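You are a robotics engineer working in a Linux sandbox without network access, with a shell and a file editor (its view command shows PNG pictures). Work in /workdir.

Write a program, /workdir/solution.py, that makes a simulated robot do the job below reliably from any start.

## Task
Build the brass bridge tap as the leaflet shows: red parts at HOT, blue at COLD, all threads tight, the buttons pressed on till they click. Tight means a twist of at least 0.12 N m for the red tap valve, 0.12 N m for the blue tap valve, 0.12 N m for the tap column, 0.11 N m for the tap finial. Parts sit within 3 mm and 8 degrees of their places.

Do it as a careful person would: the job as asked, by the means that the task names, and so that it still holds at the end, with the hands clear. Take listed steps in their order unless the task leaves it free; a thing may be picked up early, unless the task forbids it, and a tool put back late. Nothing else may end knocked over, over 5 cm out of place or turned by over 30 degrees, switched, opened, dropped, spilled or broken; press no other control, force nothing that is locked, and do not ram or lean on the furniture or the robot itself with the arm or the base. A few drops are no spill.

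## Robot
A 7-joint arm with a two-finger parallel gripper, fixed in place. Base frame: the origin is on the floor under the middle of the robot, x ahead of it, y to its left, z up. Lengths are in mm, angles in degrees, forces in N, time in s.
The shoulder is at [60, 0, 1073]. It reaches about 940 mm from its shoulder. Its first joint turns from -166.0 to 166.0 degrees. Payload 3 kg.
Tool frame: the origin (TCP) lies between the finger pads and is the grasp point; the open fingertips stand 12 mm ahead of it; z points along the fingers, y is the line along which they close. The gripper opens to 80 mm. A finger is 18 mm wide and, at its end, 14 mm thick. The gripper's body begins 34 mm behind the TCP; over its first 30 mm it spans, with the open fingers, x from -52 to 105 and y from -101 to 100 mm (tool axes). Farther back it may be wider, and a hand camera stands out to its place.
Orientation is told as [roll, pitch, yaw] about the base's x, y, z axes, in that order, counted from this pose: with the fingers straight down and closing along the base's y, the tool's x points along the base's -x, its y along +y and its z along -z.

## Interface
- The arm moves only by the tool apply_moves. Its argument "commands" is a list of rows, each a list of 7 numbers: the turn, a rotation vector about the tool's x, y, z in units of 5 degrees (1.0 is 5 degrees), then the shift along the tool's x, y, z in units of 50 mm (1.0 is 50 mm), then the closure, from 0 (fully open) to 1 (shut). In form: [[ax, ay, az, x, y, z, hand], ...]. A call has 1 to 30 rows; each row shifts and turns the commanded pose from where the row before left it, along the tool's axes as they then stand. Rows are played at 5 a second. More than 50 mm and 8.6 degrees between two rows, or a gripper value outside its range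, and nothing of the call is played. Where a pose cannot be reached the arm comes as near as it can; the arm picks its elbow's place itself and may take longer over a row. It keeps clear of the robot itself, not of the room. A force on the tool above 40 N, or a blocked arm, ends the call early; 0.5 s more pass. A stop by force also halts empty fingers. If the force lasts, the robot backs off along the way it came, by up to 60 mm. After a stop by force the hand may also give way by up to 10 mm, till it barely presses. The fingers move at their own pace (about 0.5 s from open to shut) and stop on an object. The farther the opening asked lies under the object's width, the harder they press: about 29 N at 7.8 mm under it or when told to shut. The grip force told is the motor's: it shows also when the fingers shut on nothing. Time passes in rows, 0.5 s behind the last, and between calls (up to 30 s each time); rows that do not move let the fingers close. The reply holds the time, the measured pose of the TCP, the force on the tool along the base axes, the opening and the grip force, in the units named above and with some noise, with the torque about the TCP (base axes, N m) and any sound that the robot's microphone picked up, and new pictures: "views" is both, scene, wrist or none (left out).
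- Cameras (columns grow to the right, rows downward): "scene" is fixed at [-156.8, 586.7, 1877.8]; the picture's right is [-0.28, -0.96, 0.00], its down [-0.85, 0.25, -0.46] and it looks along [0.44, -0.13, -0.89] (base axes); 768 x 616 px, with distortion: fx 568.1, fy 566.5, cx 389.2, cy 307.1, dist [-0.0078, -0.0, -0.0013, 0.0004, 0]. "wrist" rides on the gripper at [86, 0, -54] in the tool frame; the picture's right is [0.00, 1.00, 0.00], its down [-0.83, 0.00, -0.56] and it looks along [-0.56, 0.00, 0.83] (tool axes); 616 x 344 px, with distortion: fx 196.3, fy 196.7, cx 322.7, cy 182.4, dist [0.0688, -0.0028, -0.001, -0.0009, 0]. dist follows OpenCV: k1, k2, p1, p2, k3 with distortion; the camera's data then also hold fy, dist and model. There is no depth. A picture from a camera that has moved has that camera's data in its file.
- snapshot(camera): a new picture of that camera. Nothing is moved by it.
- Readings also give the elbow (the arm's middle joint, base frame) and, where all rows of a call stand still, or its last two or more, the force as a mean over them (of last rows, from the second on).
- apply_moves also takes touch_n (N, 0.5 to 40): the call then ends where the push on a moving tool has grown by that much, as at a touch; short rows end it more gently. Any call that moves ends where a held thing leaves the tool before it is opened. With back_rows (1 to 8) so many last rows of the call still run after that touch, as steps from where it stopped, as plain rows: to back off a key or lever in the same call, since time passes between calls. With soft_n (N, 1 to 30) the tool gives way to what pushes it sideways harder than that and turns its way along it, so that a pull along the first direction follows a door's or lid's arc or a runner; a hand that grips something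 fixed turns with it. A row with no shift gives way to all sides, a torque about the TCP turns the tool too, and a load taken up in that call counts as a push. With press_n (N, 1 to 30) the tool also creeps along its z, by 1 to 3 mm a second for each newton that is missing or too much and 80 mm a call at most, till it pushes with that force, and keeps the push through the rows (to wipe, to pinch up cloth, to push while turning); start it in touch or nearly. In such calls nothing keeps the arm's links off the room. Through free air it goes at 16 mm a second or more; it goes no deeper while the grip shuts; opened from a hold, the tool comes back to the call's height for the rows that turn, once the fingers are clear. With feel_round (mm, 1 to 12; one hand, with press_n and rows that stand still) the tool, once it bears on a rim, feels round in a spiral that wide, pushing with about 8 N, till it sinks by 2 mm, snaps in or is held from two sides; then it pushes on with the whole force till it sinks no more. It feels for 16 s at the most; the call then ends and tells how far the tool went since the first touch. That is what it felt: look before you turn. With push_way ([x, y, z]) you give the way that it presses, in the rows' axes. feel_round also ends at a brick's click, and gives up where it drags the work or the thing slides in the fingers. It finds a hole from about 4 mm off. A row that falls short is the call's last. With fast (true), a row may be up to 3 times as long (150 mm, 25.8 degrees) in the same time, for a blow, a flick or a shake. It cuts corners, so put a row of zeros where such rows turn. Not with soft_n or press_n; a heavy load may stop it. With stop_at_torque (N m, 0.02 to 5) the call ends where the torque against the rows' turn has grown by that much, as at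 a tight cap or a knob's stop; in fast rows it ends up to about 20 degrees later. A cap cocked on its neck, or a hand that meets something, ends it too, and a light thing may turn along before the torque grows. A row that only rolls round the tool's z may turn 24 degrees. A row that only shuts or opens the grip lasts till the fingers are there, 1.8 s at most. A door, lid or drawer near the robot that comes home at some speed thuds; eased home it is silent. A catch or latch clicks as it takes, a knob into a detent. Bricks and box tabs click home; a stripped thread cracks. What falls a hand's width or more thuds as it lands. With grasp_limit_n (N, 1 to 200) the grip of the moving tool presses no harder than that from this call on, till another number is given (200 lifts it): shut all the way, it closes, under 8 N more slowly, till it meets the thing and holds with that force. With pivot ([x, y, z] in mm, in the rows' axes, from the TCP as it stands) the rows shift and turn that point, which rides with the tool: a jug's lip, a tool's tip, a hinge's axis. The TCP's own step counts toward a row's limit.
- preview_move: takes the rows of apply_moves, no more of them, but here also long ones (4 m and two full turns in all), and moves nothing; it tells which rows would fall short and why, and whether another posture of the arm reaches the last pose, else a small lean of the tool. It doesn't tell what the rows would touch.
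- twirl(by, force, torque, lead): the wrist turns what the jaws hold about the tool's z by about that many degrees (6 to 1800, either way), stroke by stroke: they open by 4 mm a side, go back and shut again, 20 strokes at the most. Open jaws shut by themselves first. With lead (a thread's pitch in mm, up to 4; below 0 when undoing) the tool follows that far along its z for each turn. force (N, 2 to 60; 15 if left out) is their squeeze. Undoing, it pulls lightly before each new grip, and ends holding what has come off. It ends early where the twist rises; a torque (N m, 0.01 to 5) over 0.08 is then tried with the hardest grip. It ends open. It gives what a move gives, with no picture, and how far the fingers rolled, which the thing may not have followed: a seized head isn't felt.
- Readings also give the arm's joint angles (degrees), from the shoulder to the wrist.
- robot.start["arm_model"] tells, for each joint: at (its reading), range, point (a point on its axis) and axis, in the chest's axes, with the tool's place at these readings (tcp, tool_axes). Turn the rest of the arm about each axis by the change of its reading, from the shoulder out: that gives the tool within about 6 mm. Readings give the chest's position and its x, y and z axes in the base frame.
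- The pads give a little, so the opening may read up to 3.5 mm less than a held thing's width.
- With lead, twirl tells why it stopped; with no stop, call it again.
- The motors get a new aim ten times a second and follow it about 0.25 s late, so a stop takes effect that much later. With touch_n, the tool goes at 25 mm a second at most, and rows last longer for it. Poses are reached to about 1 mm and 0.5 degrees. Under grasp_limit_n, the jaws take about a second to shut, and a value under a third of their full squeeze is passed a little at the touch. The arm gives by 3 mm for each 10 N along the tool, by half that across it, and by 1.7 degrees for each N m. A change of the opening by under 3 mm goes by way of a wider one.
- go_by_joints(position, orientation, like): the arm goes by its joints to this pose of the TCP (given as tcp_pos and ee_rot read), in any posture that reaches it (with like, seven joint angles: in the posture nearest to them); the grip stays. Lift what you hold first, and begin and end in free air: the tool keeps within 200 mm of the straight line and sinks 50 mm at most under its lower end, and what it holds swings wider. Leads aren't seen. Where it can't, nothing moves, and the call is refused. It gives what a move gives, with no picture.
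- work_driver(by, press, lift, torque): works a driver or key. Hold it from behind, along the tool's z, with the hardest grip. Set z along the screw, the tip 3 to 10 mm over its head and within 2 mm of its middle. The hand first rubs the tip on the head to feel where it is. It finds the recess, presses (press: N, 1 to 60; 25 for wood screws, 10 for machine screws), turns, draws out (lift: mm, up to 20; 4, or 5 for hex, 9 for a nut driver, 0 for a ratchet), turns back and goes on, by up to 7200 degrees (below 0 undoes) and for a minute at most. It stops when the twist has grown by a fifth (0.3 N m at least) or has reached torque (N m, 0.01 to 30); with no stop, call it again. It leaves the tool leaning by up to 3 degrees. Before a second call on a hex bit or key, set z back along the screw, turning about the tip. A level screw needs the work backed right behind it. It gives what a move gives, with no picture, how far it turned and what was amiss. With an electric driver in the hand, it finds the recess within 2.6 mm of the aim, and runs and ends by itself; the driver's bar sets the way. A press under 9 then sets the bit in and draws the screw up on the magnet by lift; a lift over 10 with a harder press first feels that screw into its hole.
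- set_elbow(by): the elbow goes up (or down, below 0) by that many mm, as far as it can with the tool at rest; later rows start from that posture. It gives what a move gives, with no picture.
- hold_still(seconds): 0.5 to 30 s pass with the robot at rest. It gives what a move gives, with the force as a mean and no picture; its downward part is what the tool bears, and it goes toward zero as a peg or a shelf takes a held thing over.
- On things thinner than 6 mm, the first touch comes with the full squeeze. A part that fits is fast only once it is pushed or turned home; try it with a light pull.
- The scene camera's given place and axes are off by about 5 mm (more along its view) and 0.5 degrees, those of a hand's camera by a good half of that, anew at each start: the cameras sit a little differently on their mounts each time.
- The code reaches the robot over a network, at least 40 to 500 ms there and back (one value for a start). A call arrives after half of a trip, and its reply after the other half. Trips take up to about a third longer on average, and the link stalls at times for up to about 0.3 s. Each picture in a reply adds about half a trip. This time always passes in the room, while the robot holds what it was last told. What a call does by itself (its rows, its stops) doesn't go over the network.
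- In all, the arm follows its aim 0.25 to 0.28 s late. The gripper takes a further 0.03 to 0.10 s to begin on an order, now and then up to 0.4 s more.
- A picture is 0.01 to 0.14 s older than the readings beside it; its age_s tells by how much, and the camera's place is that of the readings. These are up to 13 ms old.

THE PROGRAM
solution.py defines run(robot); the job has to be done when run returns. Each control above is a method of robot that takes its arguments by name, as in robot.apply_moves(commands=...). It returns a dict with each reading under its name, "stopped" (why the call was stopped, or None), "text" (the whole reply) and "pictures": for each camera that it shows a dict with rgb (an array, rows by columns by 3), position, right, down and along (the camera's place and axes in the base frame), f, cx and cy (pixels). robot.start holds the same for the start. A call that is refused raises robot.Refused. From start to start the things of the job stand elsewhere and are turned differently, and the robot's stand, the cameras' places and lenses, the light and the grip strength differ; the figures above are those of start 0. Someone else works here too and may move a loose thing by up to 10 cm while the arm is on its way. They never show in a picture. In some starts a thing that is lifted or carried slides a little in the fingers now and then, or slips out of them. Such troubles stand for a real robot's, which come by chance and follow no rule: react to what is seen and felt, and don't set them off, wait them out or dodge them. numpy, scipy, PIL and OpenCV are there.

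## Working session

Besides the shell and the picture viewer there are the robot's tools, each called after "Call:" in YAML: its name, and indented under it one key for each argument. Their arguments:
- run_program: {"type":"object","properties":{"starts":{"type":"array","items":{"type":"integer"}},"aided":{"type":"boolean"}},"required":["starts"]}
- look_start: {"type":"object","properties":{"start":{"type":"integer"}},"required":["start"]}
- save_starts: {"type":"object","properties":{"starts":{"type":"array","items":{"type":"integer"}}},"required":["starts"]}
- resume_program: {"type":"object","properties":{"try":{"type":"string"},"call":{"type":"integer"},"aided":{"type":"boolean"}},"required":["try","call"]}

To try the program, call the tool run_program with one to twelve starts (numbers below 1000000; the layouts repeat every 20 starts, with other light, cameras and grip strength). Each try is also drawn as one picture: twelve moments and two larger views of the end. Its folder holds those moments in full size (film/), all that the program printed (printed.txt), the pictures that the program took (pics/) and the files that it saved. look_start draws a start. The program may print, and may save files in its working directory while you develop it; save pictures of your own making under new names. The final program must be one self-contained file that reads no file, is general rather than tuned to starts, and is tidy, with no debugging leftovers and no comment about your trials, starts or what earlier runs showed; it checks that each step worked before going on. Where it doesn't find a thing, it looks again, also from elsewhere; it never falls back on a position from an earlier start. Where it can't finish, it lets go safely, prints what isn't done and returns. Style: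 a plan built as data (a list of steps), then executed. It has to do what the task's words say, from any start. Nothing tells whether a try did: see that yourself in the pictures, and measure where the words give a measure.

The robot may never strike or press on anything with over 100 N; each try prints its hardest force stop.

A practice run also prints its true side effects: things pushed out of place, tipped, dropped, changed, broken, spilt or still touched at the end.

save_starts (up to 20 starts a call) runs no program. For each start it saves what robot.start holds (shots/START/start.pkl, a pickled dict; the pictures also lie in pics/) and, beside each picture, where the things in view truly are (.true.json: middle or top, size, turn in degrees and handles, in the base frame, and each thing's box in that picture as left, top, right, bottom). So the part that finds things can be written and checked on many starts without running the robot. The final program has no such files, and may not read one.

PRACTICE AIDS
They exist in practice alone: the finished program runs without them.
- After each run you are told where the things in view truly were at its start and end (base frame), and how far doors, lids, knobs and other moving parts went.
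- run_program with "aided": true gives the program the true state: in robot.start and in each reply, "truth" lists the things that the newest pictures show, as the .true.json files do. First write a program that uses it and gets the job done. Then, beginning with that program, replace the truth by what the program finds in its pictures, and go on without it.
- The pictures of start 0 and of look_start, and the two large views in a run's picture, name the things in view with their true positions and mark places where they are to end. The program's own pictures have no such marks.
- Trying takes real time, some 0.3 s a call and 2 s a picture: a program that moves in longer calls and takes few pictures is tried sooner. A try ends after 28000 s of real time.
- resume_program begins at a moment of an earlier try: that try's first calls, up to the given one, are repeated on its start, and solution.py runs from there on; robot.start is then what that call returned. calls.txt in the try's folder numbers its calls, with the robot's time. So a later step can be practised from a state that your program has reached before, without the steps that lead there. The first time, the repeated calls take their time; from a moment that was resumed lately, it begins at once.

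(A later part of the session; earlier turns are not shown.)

```bash
cd /workdir; ls; wc -l src/*.py dev/*.py; cat src/a_head.py src/b_geometry.py src/c_parts.py
```

```text
dev
pics
runs
shots
solution.py
src
start0
tmp
    12 src/a_head.py
   268 src/b_geometry.py
   196 src/c_parts.py
   174 src/d_vision.py
   263 src/e_fit.py
   151 src/f_world.py
   154 src/g_arm.py
   270 src/h_plan.py
   193 src/i_job.py
    31 dev/data.py
    60 dev/geo.py
    62 dev/lib0.py
     7 dev/load.py
    31 dev/logrobot.py
    66 dev/mech.py
    31 dev/prof.py
    14 dev/show.py
    18 dev/vis0.py
  2001 total
"""Builds the brass bridge tap."""
import itertools
from dataclasses import dataclass, field
from functools import cached_property

import cv2
import numpy as np
from scipy import ndimage
from scipy.spatial import ConvexHull, cKDTree
from scipy.spatial.transform import Rotation


# ---------------------------------------------------------------- geometry

UP = np.array([0.0, 0.0, 1.0])


def vec(*values):
    return np.array(values, float)


def unit(v):
    v = np.asarray(v, float)
    return v / np.maximum(np.linalg.norm(v, axis=-1, keepdims=True), 1e-9)


def dot(a, b):
    return np.sum(a * b, axis=-1)


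def turn(axis, degrees):
    """Rotation matrix about an axis."""
    return turns(unit(axis) * degrees)


def rot_z(degrees):
    return turn(UP, degrees)


def swing(a, b):
    """Shortest rotation that takes direction a to direction b."""
    axis = np.cross(a, b)
    if np.linalg.norm(axis) < 1e-9:
        axis = np.cross(a, vec(0.6, 0.8, 0.01))
    return turn(axis, angle_between(a, b))


def turns(rotation_vectors):
    return Rotation.from_rotvec(rotation_vectors, degrees=True).as_matrix()


def angle_between(a, b):
    return np.degrees(np.arccos(np.clip(dot(unit(a), unit(b)), -1, 1)))


def wrap(degrees, period=360.0):
    return (degrees + period / 2) % period - period / 2


def heading(v):
    return np.degrees(np.arctan2(v[..., 1], v[..., 0]))


def level(degrees):
    """Horizontal unit vector with this heading."""
    return vec(np.cos(np.radians(degrees)), np.sin(np.radians(degrees)), 0)


def spread_directions(count):
    """Unit vectors spread evenly over the sphere."""
    z = np.linspace(1, -1, count)
    angles = np.arange(count) * np.pi * (3 - np.sqrt(5))
    ring = np.sqrt(1 - z * z)
    return np.stack([ring * np.cos(angles), ring * np.sin(angles), z], axis=1)


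def ramp(values, middle, width):
    """Runs from -1 to 1 as the values pass the middle."""
    return np.clip((values - middle) / width, -1, 1)


class Pose:
    """A rigid placement: position p in mm and rotation matrix R."""

    def __init__(self, p=(0, 0, 0), R=np.eye(3)):
        self.p = np.array(p, float)
        self.R = np.array(R, float)

    def __matmul__(self, other):
        return Pose(self.p + self.R @ other.p, self.R @ other.R)

    def inverse(self):
        return Pose(-self.R.T @ self.p, self.R.T)

    def to_world(self, points):
        return np.asarray(points, float) @ self.R.T + self.p

    def to_local(self, points):
        return (np.asarray(points, float) - self.p) @ self.R

    def moved(self, shift):
        return Pose(self.p + shift, self.R)

    def turned(self, R, about):
        return Pose(about + R @ (self.p - about), R @ self.R)

    def at(self, height):
        """The point on the own z axis at this height."""
        return self.p + height * self.axis

    def angle_to(self, other):
        return np.degrees(Rotation.from_matrix(self.R.T @ other.R).magnitude())

    @property
    def axis(self):
        return self.R[:, 2]

    @property
    def tilt(self):
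        return angle_between(self.axis, UP)

    @property
    def yaw(self):
        return heading(swing(self.axis, UP) @ self.R[:, 0])


# ---------------------------------------------------------------- solids

BRASS, WHITE, BLACK, RED, BLUE, WALNUT, WOOD = range(7)
SIGHT_LINES = spread_directions(150)


def subdivide(points, spacing):
    """A polyline with extra points, so that no piece is longer than spacing."""
    points = np.asarray(points, float)
    pieces = [np.linspace(a, b, int(np.ceil(np.linalg.norm(b - a) / spacing)), endpoint=False)
              for a, b in zip(points[:-1], points[1:])]
    return np.vstack(pieces + [points[-1:]])


def loft(outline, profile, spacing=2.0):
    """Vertex grid of a closed outline in xy that is scaled along a (scale, z) profile."""
    profile = subdivide(profile, spacing)
    xy = profile[:, None, :1] * outline[None]
    return np.dstack([xy, np.repeat(profile[:, 1:], len(outline), axis=1)])


def circle(count):
    angles = np.arange(count) * 2 * np.pi / count
    return np.stack([np.cos(angles), np.sin(angles)], axis=1)


def lathe(profile, spacing=2.0):
    """Turned solid; the (radius, z) profile runs up on the outside and down in a bore."""
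    widest = max(radius for radius, _ in profile)
    return loft(circle(int(np.clip(widest * 3.5, 24, 56))), profile, spacing)


def hex_prism(profile):
    corners = circle(6)[:, ::-1][::-1] / np.cos(np.pi / 6)
    return loft(subdivide(np.vstack([corners, corners[:1]]), 0.2)[:-1], profile)


def slab(length, width, bottom, top, spacing=4.0):
    """A box round the z axis."""
    corners = vec((1, -1), (1, 1), (-1, 1), (-1, -1), (1, -1)) * (length, width) / 2
    size = max(length, width) / 2
    profile = [(0, bottom), (size, bottom), (size, top), (0, top)]
    return loft(subdivide(corners, spacing)[:-1] / size, profile, spacing)


def tube(path, radius):
    """A round tube along a path in the xz plane, given as (x, z) points."""
    path = np.insert(subdivide(path, 2.0), 1, 0, axis=1)
    side = vec(0, 1, 0)
    normal = np.cross(side, unit(np.gradient(path, axis=0)))
    ring = circle(28) * radius
    return path[:, None] + ring[None, :, :1] * normal[:, None] + ring[None, :, 1:] * side


class Shape:
    """A solid made of (material, vertex grid) skins, ready to yield its contours in a view."""

    def __init__(self, skins, voxel=0.6):
        edges, faces = zip(*(self._edges_and_faces(grid, material) for material, grid in skins))
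        self.mid, self.tangent, self.n1, self.n2, self.crease, self.material = map(
            np.concatenate, zip(*edges))
        self.points, self.normals, self.point_material, self.area = map(np.concatenate, zip(*faces))
        corners = np.vstack([grid.reshape(-1, 3) for _, grid in skins])
        self.low, self.high = corners.min(0), corners.max(0)
        self.centre = (self.low + self.high) / 2
        self.radius = np.linalg.norm(corners - self.centre, axis=1).max()
        self.hull = corners[ConvexHull(corners).vertices]
        self.pieces = [grid[row:row + 5, ::max(1, grid.shape[1] // 60)].reshape(-1, 3)
                       for material, grid in skins if material < WALNUT for row in range(0, len(grid) - 1, 4)]
        self.voxel = voxel
        self.shell = self._voxelise(skins)

    @staticmethod
    def _edges_and_faces(grid, material):
        following = np.roll(grid, -1, axis=1)
        cross = np.cross(following[1:] - grid[:-1], grid[1:] - following[:-1])
        normal = unit(cross)
        centre = (grid[:-1] + grid[1:] + following[:-1] + following[1:]) / 4
        above = np.concatenate([normal, normal[-1:]])
        below = np.concatenate([normal[:1], normal])
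        rings = ((grid + following) / 2, following - grid, below, above)
        ribs = ((grid[:-1] + grid[1:]) / 2, grid[1:] - grid[:-1], np.roll(normal, 1, axis=1), normal)
        mid, tangent, n1, n2 = (np.concatenate([a.reshape(-1, 3), b.reshape(-1, 3)])
                                for a, b in zip(rings, ribs))
        crease = dot(n1, n2) < np.cos(np.radians(33))
        keep = (dot(n1, n2) < 0.99999) & (np.linalg.norm(tangent, axis=1) > 0.2)
        edges = (mid[keep], unit(tangent[keep]), n1[keep], n2[keep], crease[keep],
                 np.full(keep.sum(), material))
        area = np.linalg.norm(cross, axis=-1).ravel() / 2
        return edges, (centre.reshape(-1, 3), normal.reshape(-1, 3), np.full(len(area), material), area)

    def _voxelise(self, skins):
        """Marks a layer of cells just under the surface: enough to stop a ray."""
        shell = np.zeros(((self.high - self.low) / self.voxel).astype(int) + 3, bool)
        for _, grid in skins:
            following = np.roll(grid, -1, axis=1)
            normal = unit(np.cross(following[1:] - grid[:-1], grid[1:] - following[:-1]))
            for a, b in itertools.product(np.linspace(0.1, 0.9, 5), repeat=2):
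                lower = grid[:-1] * (1 - a) + following[:-1] * a
                upper = grid[1:] * (1 - a) + following[1:] * a
                for depth in (1.0, 1.8):
                    inner = lower * (1 - b) + upper * b - normal * depth * self.voxel
                    shell[self._cells(inner, shell.shape)] = True
        shell[[0, -1]] = shell[:, [0, -1]] = shell[:, :, [0, -1]] = False
        return shell

    def _cells(self, points, size):
        cells = np.clip(((points - self.low) / self.voxel + 1).astype(int), 0, np.array(size) - 1)
        return cells[..., 0], cells[..., 1], cells[..., 2]

    def blocks(self, points, eye):
        """Which points this solid hides from the eye; all in the solid's own frame."""
        way = unit(eye - points)
        way[way == 0] = 1e-9
        a, b = (self.low - points) / way, (self.high - points) / way
        enter = np.maximum(np.minimum(a, b).max(1), 0)
        leave = np.minimum(np.maximum(a, b).min(1), np.linalg.norm(eye - points, axis=1))
        hidden = np.zeros(len(points), bool)
        near = np.flatnonzero(leave > enter)
        if len(near):
            steps = np.arange(0, (leave - enter)[near].max(), 1.3 * self.voxel)
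            run = np.minimum(enter[near, None] + steps, leave[near, None])
            samples = points[near, None] + run[..., None] * way[near, None]
            hidden[near] = self.shell[self._cells(samples, self.shell.shape)].any(1)
        return hidden

    def contours(self, eye, limit):
        """Visible outline and crease points with their normals across the line of sight."""
        sight = eye - self.mid
        front1, front2 = dot(self.n1, sight) > 0, dot(self.n2, sight) > 0
        outline = front1 != front2
        index = np.flatnonzero(outline | (front1 & self.crease))
        if len(index) > limit:
            index = index[np.linspace(0, len(index) - 1, limit).astype(int)]
        sight, outward = unit(sight[index]), unit(self.n1[index] + self.n2[index])
        across = unit(np.cross(self.tangent[index], sight))
        across *= np.where(dot(across, outward) < 0, -1, 1)[:, None]
        grazing = unit(outward - dot(outward, sight)[:, None] * sight)
        normal = np.where(self.crease[index, None], across, grazing)
        seen = ~self.blocks(self.mid[index] + outward * self.voxel * 0.7, eye)
        index = index[seen]
        return self.mid[index], normal[seen], self.material[index], outline[index]

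    @cached_property
    def patches(self):
        """Surface samples, their materials and the area that each shows along every sight line."""
        count = int(np.clip(self.radius * 7, 130, 420))
        total = np.cumsum(self.area)
        index = np.searchsorted(total, (np.arange(count) + np.arange(count) * 0.618034 % 1) / count * total[-1])
        points, normals = self.points[index], self.normals[index]
        shown = np.maximum(SIGHT_LINES @ normals.T, 0) * total[-1] / count
        for areas, line in zip(shown, SIGHT_LINES):
            areas[self.blocks(points + normals * self.voxel, line * 1e4)] = 0
        return points.astype(np.float32), self.point_material[index], shown.astype(np.float32)
# ---------------------------------------------------------------- the kit's shapes

POST_SPACING = 85.0
RIM_HEIGHT = 90.0
BASE_SIZE = (270.0, 110.0, 24.0)
LABEL_PLACES = {RED: vec(-85.5, -43, 24), BLUE: vec(85.5, -43, 24)}
BOARD_SIZE = (250.0, 200.0, 12.0)
PEG_PLACE = vec(-80, 70, 12)
BLOCK_SIZE = (150.0, 180.0, 18.0)
LEAFLET_WIDTH = 420.0
SPOUT_PATH = [(14, 16.9), (37, 16.2), (46, 15.6), (52, 16), (57, 17.7), (61.5, 21), (69.9, 31.9),
              (78.7, 45.1), (84, 52), (89, 56.2), (94, 58.2), (100, 59.3), (114.7, 60.7),
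              (120.5, 60), (125.5, 57.8), (130, 54.2), (134, 49.3), (140.5, 37.8), (145, 28)]


def body_shape():
    cup = [(16.2, 58), (18.1, 68), (18.1, 90), (9.4, 90), (9.4, 70)]
    post = lathe([(26, 24), (26, 26), (14.8, 31.5), (12.5, 37), (13.4, 46)] + cup)
    skins = [(BRASS, post + (side * POST_SPACING, 0, 0)) for side in (-1, 1)]
    skins += [(BRASS, lathe([(0, 45), (7.8, 46), (12.7, 50.5)] + cup)),
              (BRASS, tube([(-72, 56.5), (-13, 56.5)], 8.2)),
              (BRASS, tube([(13, 56.5), (72, 56.5)], 8.2)),
              (WALNUT, slab(BASE_SIZE[0] - 1, BASE_SIZE[1] - 1, 0, BASE_SIZE[2] - 0.5))]
    skins += [(colour, slab(50, 18, -0.4, 0) + place) for colour, place in LABEL_PLACES.items()]
    return Shape(skins, voxel=1.2)


def seat_shape():
    return Shape([(WHITE, lathe([(4.9, 0), (8, 0), (9, 1), (9, 11), (8, 12), (4.9, 12), (4.9, 0)]))])


def valve_shape(colour):
    return Shape([(BRASS, lathe([(0, 0), (7.2, 0), (8.2, 1), (8.2, 9)])),
                  (BRASS, hex_prism([(8, 9), (11, 9), (11, 21), (8, 21)])),
                  (colour, lathe([(8.9, 21), (8.9, 26.8), (4.4, 26.8)])),
                  (BRASS, lathe([(4.4, 26.8), (4.4, 56.8), (3.6, 57.8), (0, 57.8)]))])


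def cover_shape():
    return Shape([(BRASS, lathe([(14, 0), (17.4, 0), (18.1, 1.6), (17.4, 3), (17.4, 12), (17, 15.8),
                                 (15.7, 19.8), (13.3, 23.4), (10.6, 25.5), (10.6, 27), (5, 27),
                                 (5, 22), (14, 16), (14, 0)]))])


def handle_shape():
    arm = lathe([(3.8, 9), (3.4, 14), (3.7, 18), (5.3, 21), (6, 23.5), (5.3, 26), (3, 28), (0, 28.5)])
    hub = lathe([(4.9, 0), (10.8, 0), (10.8, 15.8), (4.9, 15.8), (4.9, 0)])
    return Shape([(BRASS, hub)] + [
        (BRASS, Pose((0, 0, 8), rot_z(90 * k) @ turn(vec(0, 1, 0), 90)).to_world(arm)) for k in range(4)])


def button_shape(colour):
    return Shape([(BRASS, lathe([(4.6, 8), (4.6, 0), (10.9, 0), (10.9, 3), (10.5, 3)])),
                  (colour, lathe([(10.5, 3), (10.5, 11), (9.4, 13.2), (6.9, 14.7), (3.5, 15.7), (0, 16)]))])


def column_shape():
    return Shape([(BRASS, lathe([(0, 0), (8, 0), (8, 8.8), (16.4, 8.8), (16.4, 12.2), (11.8, 16.4),
                                 (11.6, 29.7), (13.2, 33.1), (11.4, 37.9), (11.2, 54.1), (14.7, 57.9),
                                 (14.7, 63), (6.1, 63), (6.1, 117.5), (4, 118.3), (3.8, 128),
                                 (0, 128)]))], voxel=0.8)


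def seal_shape():
    return Shape([(BLACK, lathe([(6.9, 0), (13.8, 0), (13.8, 8.6), (6.9, 8.6), (6.9, 0)]))])


def spout_shape():
    hub = lathe([(7, 0), (14.2, 0), (14.2, 2), (16.2, 9.2), (17.6, 18.2), (16.3, 26.8), (14.2, 34),
                 (14.2, 36.4), (7, 36.4), (7, 0)])
    nozzle = Pose((145.8, 0, 25), turn(vec(0, 1, 0), -22)).to_world(
        lathe([(0, 0), (9.6, 0), (9.6, 7.5), (7.5, 8.5)]))
    return Shape([(BRASS, hub), (BRASS, tube(SPOUT_PATH, 7.5)), (BRASS, nozzle)], voxel=0.9)


def finial_shape():
    return Shape([(BRASS, lathe([(4, 9), (4, 0), (12.7, 0), (12.7, 10.6), (8.7, 14.7), (4.5, 18.9),
                                 (5, 21), (7.1, 24.3), (7.9, 27.4), (7.3, 29.7), (5.9, 31.8),
                                 (3.2, 34), (0, 35)]))])


def board_shape(length, width, height):
    return Shape([(WOOD, slab(length, width, 0, height))], voxel=2.0)


def leaflet_shape():
    """The leaning sheet and its foot, both behind its lower edge on the x axis."""
    sheet = slab(LEAFLET_WIDTH, 307, -2, 0) + (0, 153.5, 0)
    foot = slab(LEAFLET_WIDTH, 170, 0, 2, spacing=10) + (0, 88, 0)
    return Shape([(WHITE, sheet @ turn(vec(1, 0, 0), 60).T), (WHITE, foot)], voxel=3.0)


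@dataclass
class Grip:
    """A band for the pads to close across: its ends, its width, and the room that they need round it."""
    start: np.ndarray
    end: np.ndarray
    width: float
    flats: tuple = ()
    clear_width: float = 0.0

    @property
    def middle(self):
        return (self.start + self.end) / 2

    def covered(self, tool):
        """How many mm of the band lie between the pads."""
        x, _, z = tool.to_local(np.linspace(self.start, self.end, 24)).T
        return np.mean((np.abs(x) < 8) & (z > -8) & (z < 11.8)) * np.linalg.norm(self.end - self.start)


def band(bottom, top, width, **details):
    return Grip(bottom * UP, top * UP, width, **details)


@dataclass(eq=False)
class Kind:
    """What is known of a sort of thing.

    colour gives it away in pictures, near its height anchor. It looks the same after a turn by
    period (0: by any turn), and also upside down if it flips. Let go, it rights itself from a
    tilt of up to steady. For fitting it is held by its first grip with the TCP at held_at.
    """
    name: str
    shape: Shape
    count: int = 1
    colour: int = BRASS
    anchor: float = 0.0
    period: float = 0.0
    flips: bool = False
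    steady: float = 0.0
    held_at: np.ndarray = None
    grips: list = ()
    rest: np.ndarray = field(default_factory=lambda: np.eye(3))


def valve_kind(name, colour):
    return Kind(name, valve_shape(colour), 1, colour, 24, period=60, steady=6, held_at=27.5 * UP,
                grips=[band(9, 21, 22, flats=range(0, 360, 60), clear_width=26), band(9, 21, 24),
                       band(32, 52, 8.8, clear_width=16)])


def button_kind(name, colour):
    return Kind(name, button_shape(colour), 1, colour, 10, steady=30, held_at=15 * UP, grips=[band(0, 11, 21.4)])


SEAT = Kind("seat", seat_shape(), 2, WHITE, 6, flips=True, steady=30, held_at=17 * UP, grips=[band(1, 11, 18)])
RED_VALVE, BLUE_VALVE = valve_kind("red valve", RED), valve_kind("blue valve", BLUE)
COVER = Kind("cover", cover_shape(), 2, BRASS, 13, steady=35, held_at=19.5 * UP, grips=[band(1, 16, 35)])
HANDLE = Kind("handle", handle_shape(), 2, BRASS, 8, period=90, flips=True, steady=45, held_at=15 * UP,
              grips=[band(3, 13, 27, flats=range(45, 360, 90), clear_width=44)])
RED_BUTTON, BLUE_BUTTON = button_kind("red button", RED), button_kind("blue button", BLUE)
COLUMN = Kind("column", column_shape(), 1, BRASS, 30, steady=3, held_at=99 * UP,
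              grips=[band(88, 110, 12.2), band(68, 88, 12.2), band(39, 53, 23)])
SEAL = Kind("seal", seal_shape(), 2, BLACK, 4.3, flips=True, steady=45, held_at=14.5 * UP,
            grips=[band(0, 8.6, 27.6)])
SPOUT = Kind("spout", spout_shape(), 1, BRASS, 18, period=360, steady=4, held_at=vec(70, 0, 37.5),
             grips=[Grip(vec(63, 0, 22), vec(77, 0, 42), 15), Grip(vec(28, 0, 16.3), vec(48, 0, 16), 15)],
             rest=turn(vec(0, 1, 0), 10))
FINIAL = Kind("finial", finial_shape(), 1, BRASS, 10, steady=28, held_at=15 * UP, grips=[band(0, 10.6, 25.4)])
PARTS = [SEAT, RED_VALVE, BLUE_VALVE, COVER, HANDLE, RED_BUTTON, BLUE_BUTTON, COLUMN, SEAL, SPOUT, FINIAL]

BODY = Kind("body", body_shape(), period=360)
LEAFLET = Kind("leaflet", leaflet_shape(), period=360)
BOARD = Kind("parts board", board_shape(*BOARD_SIZE), period=180)
BLOCK = Kind("parts block", board_shape(*BLOCK_SIZE), period=180)
PEG = Kind("peg", Shape([(WOOD, lathe([(6, 0), (6, 28), (0, 28)]))]))


@dataclass(eq=False)
class Thing:
    kind: Kind
    pose: Pose

    @property
    def shape(self):
        return self.kind.shape

    @property
    def centre(self):
        return self.pose.to_world(self.shape.centre)

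    @property
    def surface(self):
        return self.pose.to_world(self.shape.points)

    def near(self, point, distance):
        return np.linalg.norm(self.centre - point) < self.shape.radius + distance

    def leans_on(self, others):
        """Whether something is close enough to it, above its lowest point, to prop it up."""
        own = self.surface
        props = np.vstack([np.empty((0, 3))] + [other.surface for other in others])
        props = props[(props[:, 2] > own[:, 2].min() + 4)
                      & (np.linalg.norm(props - self.centre, axis=1) < self.shape.radius + 4)]
        return len(props) > 0 and cKDTree(own).query(props)[0].min() < 4
```

```bash
cd /workdir; cat src/d_vision.py src/e_fit.py
```

```text
# ---------------------------------------------------------------- pictures

def finger_pieces(opening):
    """Convex point sets that enclose the two fingers, in the tool's frame."""
    gap = opening / 2
    tip = [(x, gap + y, z) for x in (-10, 10) for y in (-0.5, 15) for z in (-9, 13)]
    link = [(x, gap + y, z) for x in (-12, 12)
            for y, z in ((2, -8), (17, -8), (2, -22), (29, -30), (2, -48), (29, -48))]
    return [np.array(piece) * (1, side, 1) for piece in (tip, link) for side in (-1, 1)]


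@dataclass
class Camera:
    """The correction of a camera's given place, and the table wood's colour as it sees it."""
    mount: Pose = field(default_factory=Pose)
    wood: np.ndarray = None


class View:
    """A picture with its camera, and per pixel the evidence for and against each material."""

    def __init__(self, picture, camera, tool=None, opening=None):
        self.rgb = np.ascontiguousarray(picture["rgb"])
        self.size = vec(self.rgb.shape[1], self.rgb.shape[0])
        self.matrix = np.array([[picture["f"], 0, picture["cx"]],
                                [0, picture.get("fy", picture["f"]), picture["cy"]], [0, 0, 1]])
        self.distortion = np.array(picture.get("dist", np.zeros(5)), float)
        axes = np.column_stack([picture["right"], picture["down"], picture["along"]])
        self.given = Pose(picture["position"], Rotation.from_matrix(axes).as_matrix())
        self.camera, self.tool, self.opening = camera, tool, opening

    @property
    def pose(self):
        return self.given @ self.camera.mount

    @property
    def eye(self):
        return self.given.to_world(self.camera.mount.p)

    def project(self, points):
        """Pixels in the picture as taken; points behind the camera land outside it."""
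        local = self.pose.to_local(points)
        x, y = np.moveaxis(np.clip(local[..., :2] / np.maximum(local[..., 2:], 1e-3), -2.2, 2.2), -1, 0)
        k1, k2, p1, p2, k3 = self.distortion
        r2 = x * x + y * y
        gain = 1 + r2 * (k1 + r2 * (k2 + r2 * k3))
        bent = np.stack([x * gain + 2 * p1 * x * y + p2 * (r2 + 2 * x * x),
                         y * gain + 2 * p2 * x * y + p1 * (r2 + 2 * y * y)], axis=-1)
        return np.where(local[..., 2:] > 1, bent * np.diag(self.matrix)[:2] + self.matrix[:2, 2], -1e3)

    def project_flat(self, points):
        """Pixels in the undistorted maps."""
        lens = (self.pose.R @ self.matrix.T).astype(np.float32)
        rays = (points - self.eye.astype(np.float32)) @ lens
        return rays[..., :2] / np.maximum(rays[..., 2:], np.float32(1))

    def cells(self, points):
        """Flat indices into the maps; all that is out of view lands on their empty border."""
        pixels = self.project_flat(points) + np.float32(0.5)
        height, width = self.rgb.shape[:2]
        return (np.clip(pixels[..., 1], 0, height - 1).astype(np.int32) * width
                + np.clip(pixels[..., 0], 0, width - 1).astype(np.int32))

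    def undistort(self, image):
        return cv2.undistort(image, self.matrix, self.distortion)

    def colours(self):
        """Per pixel the logarithms of brightness, of red to green and of green to blue."""
        logs = np.log(cv2.GaussianBlur(self.undistort(self.rgb.astype(np.float32)), (0, 0), 0.6) + 4)
        return np.dstack([logs.mean(2), logs[..., 0] - logs[..., 1], logs[..., 1] - logs[..., 2]])

    def silhouette(self, pieces, pose, margin=0.0):
        """Mask of convex pieces at a pose, widened by a margin in mm."""
        mask = np.zeros(self.rgb.shape[:2], np.uint8)
        seen_from = self.pose.inverse() @ pose
        for piece in pieces:
            local = seen_from.to_world(piece)
            local = local[local[:, 2] > 8]
            if len(local):
                pixels = np.clip(local @ self.matrix[:2].T / local[:, 2:], -4000, 4000)
                outline = cv2.convexHull(np.round(pixels).astype(np.int32))
                cv2.fillConvexPoly(mask, outline, 1)
                rim = round(margin * self.matrix[0, 0] / local[:, 2].mean())
                if rim:
                    cv2.polylines(mask, [outline], True, 1, 2 * rim)
        return mask > 0

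    @cached_property
    def open(self):
        """Where the maps show the room rather than the fingers or nothing."""
        shown = self.undistort(np.full(self.rgb.shape[:2], 255, np.uint8)) == 255
        shown[[0, -1]] = shown[:, [0, -1]] = False
        if self.tool is not None:
            shown &= ~self.silhouette(finger_pieces(self.opening), self.tool)
        return shown

    @cached_property
    def evidence(self):
        """One map a material, from -100 to 100, judged against the wood round each pixel."""
        colours = self.colours()
        offset = colours - (wood_colour([self]) if self.camera.wood is None else self.camera.wood)
        offset = offset.astype(np.float32)
        coarse = offset[::4, ::4]
        woody = self.open[::4, ::4] * (np.abs(coarse) < (0.75, 0.07, 0.1)).all(2).astype(np.float32)
        local = (cv2.GaussianBlur(coarse * woody[..., None], (0, 0), 9)
                 / (cv2.GaussianBlur(woody, (0, 0), 9)[..., None] + 0.03))
        light, red, yellow = cv2.split(offset - cv2.resize(local, offset.shape[1::-1]))
        redness = ramp(red - 0.5 * np.maximum(yellow, 0), 0.27, 0.08)
        blueness = ramp(-yellow, 0.43, 0.08)
        grey = np.minimum.reduce([ramp(-yellow, 0.11, 0.06), ramp(-red, 0.04, 0.05), -blueness])
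        golden = ramp(yellow + 0.1 * np.clip(light, -0.8, 0.4), 0.075, 0.055)
        gleam = np.minimum(ramp(light, 0.2, 0.1), 0)
        maps = np.empty((7, *light.shape), np.float32)
        maps[BRASS] = np.minimum(np.maximum(golden, np.minimum(gleam, ramp(yellow, -0.2, 0.05))), -redness)
        maps[WHITE] = np.minimum(grey, ramp(light, -0.5, 0.2))
        maps[BLACK] = np.minimum(np.maximum(grey, ramp(-light, 1.1, 0.3) * (red < 0.05)), ramp(-light, 0.3, 0.2))
        maps[RED], maps[BLUE] = redness, blueness
        maps[WALNUT] = np.minimum.reduce([ramp(-light, 0.38, 0.15), ramp(red - 0.4 * yellow, 0.085, 0.04),
                                          -golden])
        maps[WOOD] = np.minimum.reduce([ramp(light, -0.7, 0.2), -grey, -golden, -maps[WALNUT], -redness,
                                        -blueness])
        return (maps * np.where(maps > 0, 100, 60) * self.open).astype(np.int8)

    def explain(self, thing, margin=2.0):
        """Wipes a known thing from the evidence, so that it counts neither for nor against others."""
        covered = self.silhouette(thing.shape.pieces, thing.pose, margin)
        self.evidence[:, covered] = 0
        self.open[covered] = False

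    def forget(self):
        """Undoes every explain."""
        self.__dict__.pop("evidence", None)
        self.__dict__.pop("open", None)

    def shows(self, points):
        return self.open.ravel()[self.cells(points)]


def wood_colour(views):
    """The commonest colour among the bright, yellowish pixels."""
    pixels = np.vstack([view.colours()[::3, ::3][view.open[::3, ::3]] for view in views])
    pixels = pixels[pixels[:, 2] > np.percentile(pixels[:, 2], 55)]
    return np.median(pixels[pixels[:, 0] > np.percentile(pixels[:, 0], 35)], axis=0)


class Grid:
    """A square of level cells round a point; rows run along y and columns along x."""

    def __init__(self, middle, reach, cell):
        self.cell = cell
        self.count = int(2 * reach / cell) + 1
        self.origin = np.asarray(middle[:2], float) - reach

    def place(self, row, column):
        return self.origin + np.stack([column, row], axis=-1) * self.cell

    def index(self, points):
        cells = np.clip((points[..., :2] - self.origin) / self.cell + 0.5, 0, self.count - 1).astype(np.int32)
        return cells[..., 1], cells[..., 0]

    def mosaic(self, views, z, maps, fewest=1.0):
        """The views' mean of some maps over the level z, and how many views show each cell."""
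        total, seen = 0, 0
        for view in views:
            frame = np.column_stack([vec(self.cell, 0, 0), vec(0, self.cell, 0), vec(*self.origin, z) - view.eye])
            homography = view.matrix @ view.pose.R.T @ frame
            layers = [cv2.warpPerspective(layer.astype(np.float32), homography, (self.count, self.count),
                                          flags=cv2.INTER_LINEAR | cv2.WARP_INVERSE_MAP)
                      for layer in (view.open, *maps(view))]
            steps = np.arange(self.count, dtype=np.float32)
            ahead = homography[2, 0] * steps + homography[2, 1] * steps[:, None] + homography[2, 2] > 1
            shown = ahead & (layers[0] > 0.99)
            total, seen = total + np.array(layers[1:]) * shown, seen + shown.astype(np.float32)
        return total / np.maximum(seen, fewest), seen
# ---------------------------------------------------------------- fitting shapes to pictures

SLIDE = np.eye(6)[:, :2]
SLIDE_AND_SPIN = np.eye(6)[:, [0, 1, 5]]
UPRIGHT = np.eye(6)[:, [0, 1, 2, 5]]
FREE = np.eye(6)


@dataclass
class Edges:
    """Contour points of a thing in a view, and how many pixels off the picture's edges lie."""
    points: np.ndarray
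    normals: np.ndarray
    scale: np.ndarray
    offset: np.ndarray
    strength: np.ndarray


def measure_edges(thing, view, reach, others=()):
    shape, pose = thing.shape, thing.pose
    points, normals, materials, outline = shape.contours(pose.to_local(view.eye),
                                                         int(np.clip(shape.radius * 9, 200, 700)))
    points, normals = pose.to_world(points), normals @ pose.R.T
    pixels = view.project(points)
    keep = view.shows(points) & np.all((pixels > reach + 3) & (pixels < view.size - reach - 4), axis=1)
    for other in others:
        if other is not thing:
            keep[keep] = ~other.shape.blocks(other.pose.to_local(points[keep] + normals[keep] * 0.5),
                                             other.pose.to_local(view.eye))
    if not keep.any():
        return None
    points, normals, pixels = points[keep], normals[keep], pixels[keep]
    outward = view.project(points + normals) - pixels
    across, scale = unit(outward)[:, None], np.linalg.norm(outward, axis=1)
    steps = np.arange(-reach - 1, reach + 1.01, 0.5)
    line = pixels[:, None] + steps[:, None] * across
    profile = sum(np.sqrt(cv2.remap(view.rgb, (line + side * across[..., ::-1] * (1, -1)).astype(np.float32),
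                                    None, cv2.INTER_LINEAR), dtype=np.float32) for side in (-1, 0, 1)) / 3
    slope = profile[:, 2:] - profile[:, :-2]
    grey = slope.mean(-1, keepdims=True)
    contrast = np.sqrt(grey[..., 0] ** 2 + 6 * ((slope - grey) ** 2).sum(-1))
    steps = steps[1:-1]
    inner, outer = (view.evidence.ravel()[
        view.cells(points[:, None] + normals[:, None] * ((steps + side) / scale[:, None])[..., None])
        + materials[keep, None] * view.open.size].astype(float) for side in (-2, 2))
    fitting = np.exp(outline[keep, None] * (inner - outer) / 160)
    best = np.clip((contrast * fitting * np.exp(-0.5 * (steps / reach) ** 2)).argmax(1), 1, len(steps) - 2)
    before, peak, after = (contrast[np.arange(len(best)), best + k] for k in (-1, 0, 1))
    offset = steps[best] + 0.5 * np.clip(0.5 * (before - after) / np.minimum(before - 2 * peak + after, -1e-6), -1, 1)
    strength = np.clip(peak / 0.8, 0, 1) ** 2 * (peak >= before) * (peak >= after)
    return Edges(points, normals, scale, offset, strength)


def fit_edges(things, views, freedoms, reaches=(3, 2, 2, 1.5, 1.5), others=(), camera=None):
    """Moves the things as one, in the ways given, till their contours lie on the pictures' edges.

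    With a camera, its mount is corrected along with them. Tells the share of contours that match.
    """
    count = freedoms.shape[1]
    match = 0.0
    for reach in reaches:
        centre = things[0].centre
        rows, offsets, strengths = [], [], []
        for thing, view in itertools.product(things, views):
            edges = measure_edges(thing, view, reach, [*things, *others])
            if edges is None:
                continue
            levers = np.radians(np.cross(edges.points - centre, edges.normals))
            row = np.hstack([edges.normals, levers]) @ freedoms
            if camera is not None:
                levers = np.radians(np.cross(edges.points - view.eye, edges.normals))
                row = np.hstack([row, -edges.normals @ view.pose.R, -levers @ view.pose.R])
            rows.append(row * edges.scale[:, None])
            offsets.append(edges.offset)
            strengths.append(edges.strength)
        if not rows:
            return 0.0
        rows, offsets, strengths = np.vstack(rows), np.concatenate(offsets), np.concatenate(strengths)
        match = np.mean(strengths * np.exp(-offsets ** 2))
        weighted = rows.T * strengths / (1 + (3 * offsets / reach) ** 2)
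        step = np.linalg.solve(weighted @ rows + 0.05 * np.eye(rows.shape[1]), weighted @ offsets)
        motion = freedoms @ step[:count]
        for thing in things:
            thing.pose = thing.pose.turned(turns(motion[3:]), centre).moved(motion[:3])
        if camera is not None:
            camera.mount = camera.mount @ Pose(step[-6:-3], turns(step[-3:]))
    return match


class Witnesses:
    """The views that show a place best, for scoring what may stand there."""

    def __init__(self, views, place, most=5, spread=9.0):
        ring = place + spread * vec((0, 0, 0), (1, 0, 0), (-1, 0, 0), (0, 1, 0), (0, -1, 0))
        weights = np.array([view.shows(ring).mean() / np.linalg.norm(view.eye - place) for view in views])
        order = [i for i in np.argsort(-weights)[:most] if weights[i] > 0]
        self.views = [views[i] for i in order]
        self.weights = weights[order] / max(weights[order].sum(), 1e-9)
        self.place = place

    def areas(self, shape, positions, rotations):
        """For each pose, the area in mm2 that agrees less that which does not, and all in view."""
        points, materials, shown = shape.patches
        rotations = np.asarray(rotations, np.float32)
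        placed = points @ rotations.transpose(0, 2, 1) + np.asarray(positions, np.float32)[:, None]
        net, whole = np.zeros(len(placed)), np.zeros(len(placed))
        for view, weight in zip(self.views, self.weights):
            area = shown[np.argmax((view.eye - self.place) @ rotations @ SIGHT_LINES.T, axis=1)]
            cells = view.cells(placed)
            net += weight / 100 * dot(area, view.evidence.ravel()[cells + materials * view.open.size])
            whole += weight * dot(area, view.open.ravel()[cells])
        return net, whole

    def area(self, thing):
        return self.areas(thing.shape, [thing.pose.p], [thing.pose.R])[0][0]

    def agreement(self, thing):
        """From -1 to 1, how well the visible part of a thing has the colours that it should."""
        net, whole = self.areas(thing.shape, [thing.pose.p], [thing.pose.R])
        return net[0] / max(whole[0], 40.0)

    def on_wood(self):
        """The share of a ring round the place that shows wood or brass, as the table does."""
        ring = self.place + np.insert(circle(24) * 25, 2, 0, axis=1)
        return sum(weight * np.mean(view.evidence[[WOOD, WALNUT, BRASS]].reshape(3, -1)[:, view.cells(ring)].max(0) > 0)
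                   for view, weight in zip(self.views, self.weights))

    def climb(self, shape, pose, floor, spread=1.0, rounds=7, freedoms=FREE):
        """Improves a pose by trying ever closer ones round it; gives its score and the pose."""
        noise = np.random.default_rng(0).standard_normal((rounds, 24, freedoms.shape[1])) @ freedoms.T
        sizes = vec(3.5, 3.5, 3.5, *[min(14, 260 / shape.radius)] * 3) * spread
        centre, R = pose.to_world(shape.centre), pose.R
        for number, draws in enumerate(noise):
            steps = np.vstack([np.zeros(6), draws, -draws]) * sizes * 0.78 ** number
            rotations = turns(steps[:, 3:]) @ R
            positions = centre + steps[:, :3] - rotations @ shape.centre
            sunk = floor - positions[:, 2] - (rotations[:, 2] @ shape.patches[0].T).min(1)
            scores = self.areas(shape, positions, rotations)[0] - 15 * np.maximum(sunk - 1, 0)
            step = steps[np.argsort(-scores)[:6]].mean(0)
            centre, R = centre + step[:3], turns(step[3:]) @ R
        pose = Pose(centre - R @ shape.centre, R)
        return self.areas(shape, [pose.p], [R])[0][0], pose

    def rate(self, kind, options, others=()):
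        """Fits each (pose, freedoms) to the edges; gives the things and a merit for each."""
        things = [Thing(kind, pose) for pose, _ in options]
        matches = np.array([fit_edges([thing], self.views, freedoms, (2.5, 2, 1.5, 1.5), others)
                            for thing, (_, freedoms) in zip(things, options)])
        areas = np.array([self.area(thing) for thing in things])
        return things, areas / max(areas.max(), 100) + 1.5 * matches


def attitudes(kind):
    """Rotations that cover the ways in which a part can stand, lean or lie."""
    if kind is SPOUT:
        tips = [turn(vec(0, 1, 0), 7)] + [turn(vec(1, 0, 0), roll) for roll in (-100, -75, 75, 100)]
        return np.array([rot_z(yaw) @ tip for tip in tips for yaw in range(0, 360, 8)])
    if kind.shape.radius > 30 and not kind.flips:
        tilts, step = (0, 88, 102), 10
    else:
        tilts, step = ((0, 30, 55, 90) if kind.flips else (0, 35, 70, 100, 130, 180)), 30
    spins = range(0, 90, 18) if kind is HANDLE else (0,)
    return np.array([turn(level(way), tilt) @ rot_z(spin) for tilt in tilts for spin in spins
                     for way in (range(0, 360, step) if tilt % 180 else (0,))])


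def guesses(kind, witnesses, floor, count):
    """The best few clearly different poses of a part at the witnesses' place, with their scores."""
    rotations = attitudes(kind)
    positions = witnesses.place - rotations[:, :, 2] * kind.anchor
    clearance = positions[:, 2] + (rotations[:, 2] @ kind.shape.patches[0].T).min(1) - floor
    options = [positions + UP * (support - clearance)[:, None] for support in (0, 12, 22)]
    positions, rotations = np.vstack(options), np.tile(rotations, (3, 1, 1))
    scores = witnesses.areas(kind.shape, positions, rotations)[0]
    chosen = []
    for i in np.argsort(-scores):
        pose = Pose(positions[i], rotations[i])
        differ = (pose.angle_to if kind is SPOUT else lambda other: angle_between(pose.axis, other.axis))
        if all(differ(other) > 50 for _, other in chosen):
            chosen.append((scores[i], pose))
            if len(chosen) == count:
                break
    return chosen


def match_pattern(grid, layers, patterns, reach, yaws):
    """Best level placement of a pattern: one function of its own x and y for each layer."""
    steps = np.arange(-round(reach / grid.cell), round(reach / grid.cell) + 1) * grid.cell
    east, north = np.meshgrid(steps, steps)
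    best = (-np.inf, None, None)
    for yaw in yaws:
        c, s = level(yaw)[:2]
        kernels = [pattern(c * east + s * north, c * north - s * east).astype(np.float32) for pattern in patterns]
        scores = sum(cv2.filter2D(layer, -1, kernel, borderType=cv2.BORDER_CONSTANT)
                     for layer, kernel in zip(layers, kernels)) / sum(np.abs(k).sum() for k in kernels)
        cell = np.unravel_index(scores.argmax(), scores.shape)
        if scores[cell] > best[0]:
            best = (scores[cell], grid.place(*cell), yaw)
    return best


def outside(x, y, length, width):
    """How far points lie outside a rectangle; negative inside."""
    return np.maximum(np.abs(x) - length / 2, np.abs(y) - width / 2)


def spot_body(views, grid, floor):
    """A dark plate ringed by pale wood; the score and the pose, save for a half turn."""
    layers, _ = grid.mosaic(views, floor + BASE_SIZE[2], lambda view: view.evidence[[WALNUT]] / 100)
    plate = lambda x, y: (outside(x, y, *BASE_SIZE[:2]) < 0) - 1.0 * (np.abs(outside(x, y, *BASE_SIZE[:2]) - 22) < 14)
    walnut = np.where(layers[0] == 0, 0.15, (layers[0] + 0.6) / 1.6).astype(np.float32)
    score, place, yaw = match_pattern(grid, [walnut], [plate], 190, range(0, 180, 5))
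    return score, Pose((*place, floor), rot_z(yaw))


def face_labels(pose, views):
    """The body's pose or its half turn, whichever has the red and the blue label in their places."""
    patch = np.array(list(itertools.product(range(-24, 25, 4), range(-8, 9, 4), [0])))

    def labels(candidate):
        return sum(np.maximum(view.evidence[colour].ravel()[view.cells(candidate.to_world(patch + place))], 0).sum()
                   for colour, place in LABEL_PLACES.items() for view in views)
    return max(pose, pose @ Pose(R=rot_z(180)), key=labels)


def spot_leaflet(views, grid, floor, robot_place):
    """Its lower edge is a strip of paper with wood in front of it and beside it."""
    layers, _ = grid.mosaic(views, floor + 3, lambda view: view.evidence[[WHITE, WOOD]] / 100)
    paper = lambda x, y: 1.5 * (outside(x, y - 15, LEAFLET_WIDTH, 30) < 0)
    wood = lambda x, y: (1.0 * (outside(x, y + 12, LEAFLET_WIDTH, 24) < 0)
                         + 4.0 * (outside(np.abs(x) - LEAFLET_WIDTH / 2 - 22, y, 40, 16) < 0) - paper(x, y))
    away = round(heading(vec(*grid.place(grid.count / 2, grid.count / 2), 0) - robot_place)) - 90
    score, place, yaw = match_pattern(grid, layers, [paper, wood], 260, range(away - 60, away + 61, 3))
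    return score, Pose((*place, floor), rot_z(yaw))


def spot_board(views, grid, floor, size):
    """A board's top is lighter than the shadow along its foot."""
    def rims(view):
        light = view.colours()[..., 0]
        return [np.clip(light - cv2.GaussianBlur(light, (0, 0), 4), -0.1, 0.05) * 10]
    layers, _ = grid.mosaic(views, floor + size[2] - 2, rims)
    band = lambda x, y: (1.0 * (np.abs(outside(x, y, *size[:2]) + 5) < 3)
                         - (np.abs(outside(x, y, *size[:2]) - 2) < 3))
    score, place, yaw = match_pattern(grid, layers, [band], np.hypot(*size[:2]) / 2 + 8, np.arange(0, 180, 2.5))
    return score, Pose((*place, floor), rot_z(yaw))


def spot_colours(views, grid, floor):
    """(colour, place) for each small patch over the table on whose colour the views agree."""
    colours, heights = [BRASS, WHITE, BLACK, RED, BLUE], (6, 14, 24, 34, 46)
    shares = lambda view: np.maximum(view.evidence[colours], 0) / 100
    volume = np.array([grid.mosaic(views, floor + height, shares, 2.0)[0] for height in heights])
    blurred = lambda mm: ndimage.gaussian_filter(volume, (0, 0, mm / grid.cell, mm / grid.cell))
    volume = blurred(4) - blurred(24) * np.where(np.equal(colours, BRASS), 0, 2.0)[:, None, None]
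    seeds = []
    for colour, layers in zip(colours, volume.swapaxes(0, 1)):
        best = layers.max(0)
        peaks = (best == ndimage.maximum_filter(best, int(22 / grid.cell))) & (best > 0.2)
        for row, column in np.argwhere(peaks & (best > 0.45 * (colour == BRASS))):
            z = floor + heights[layers[:, row, column].argmax()]
            seeds.append((colour, vec(*grid.place(row, column), z)))
    return seeds
```

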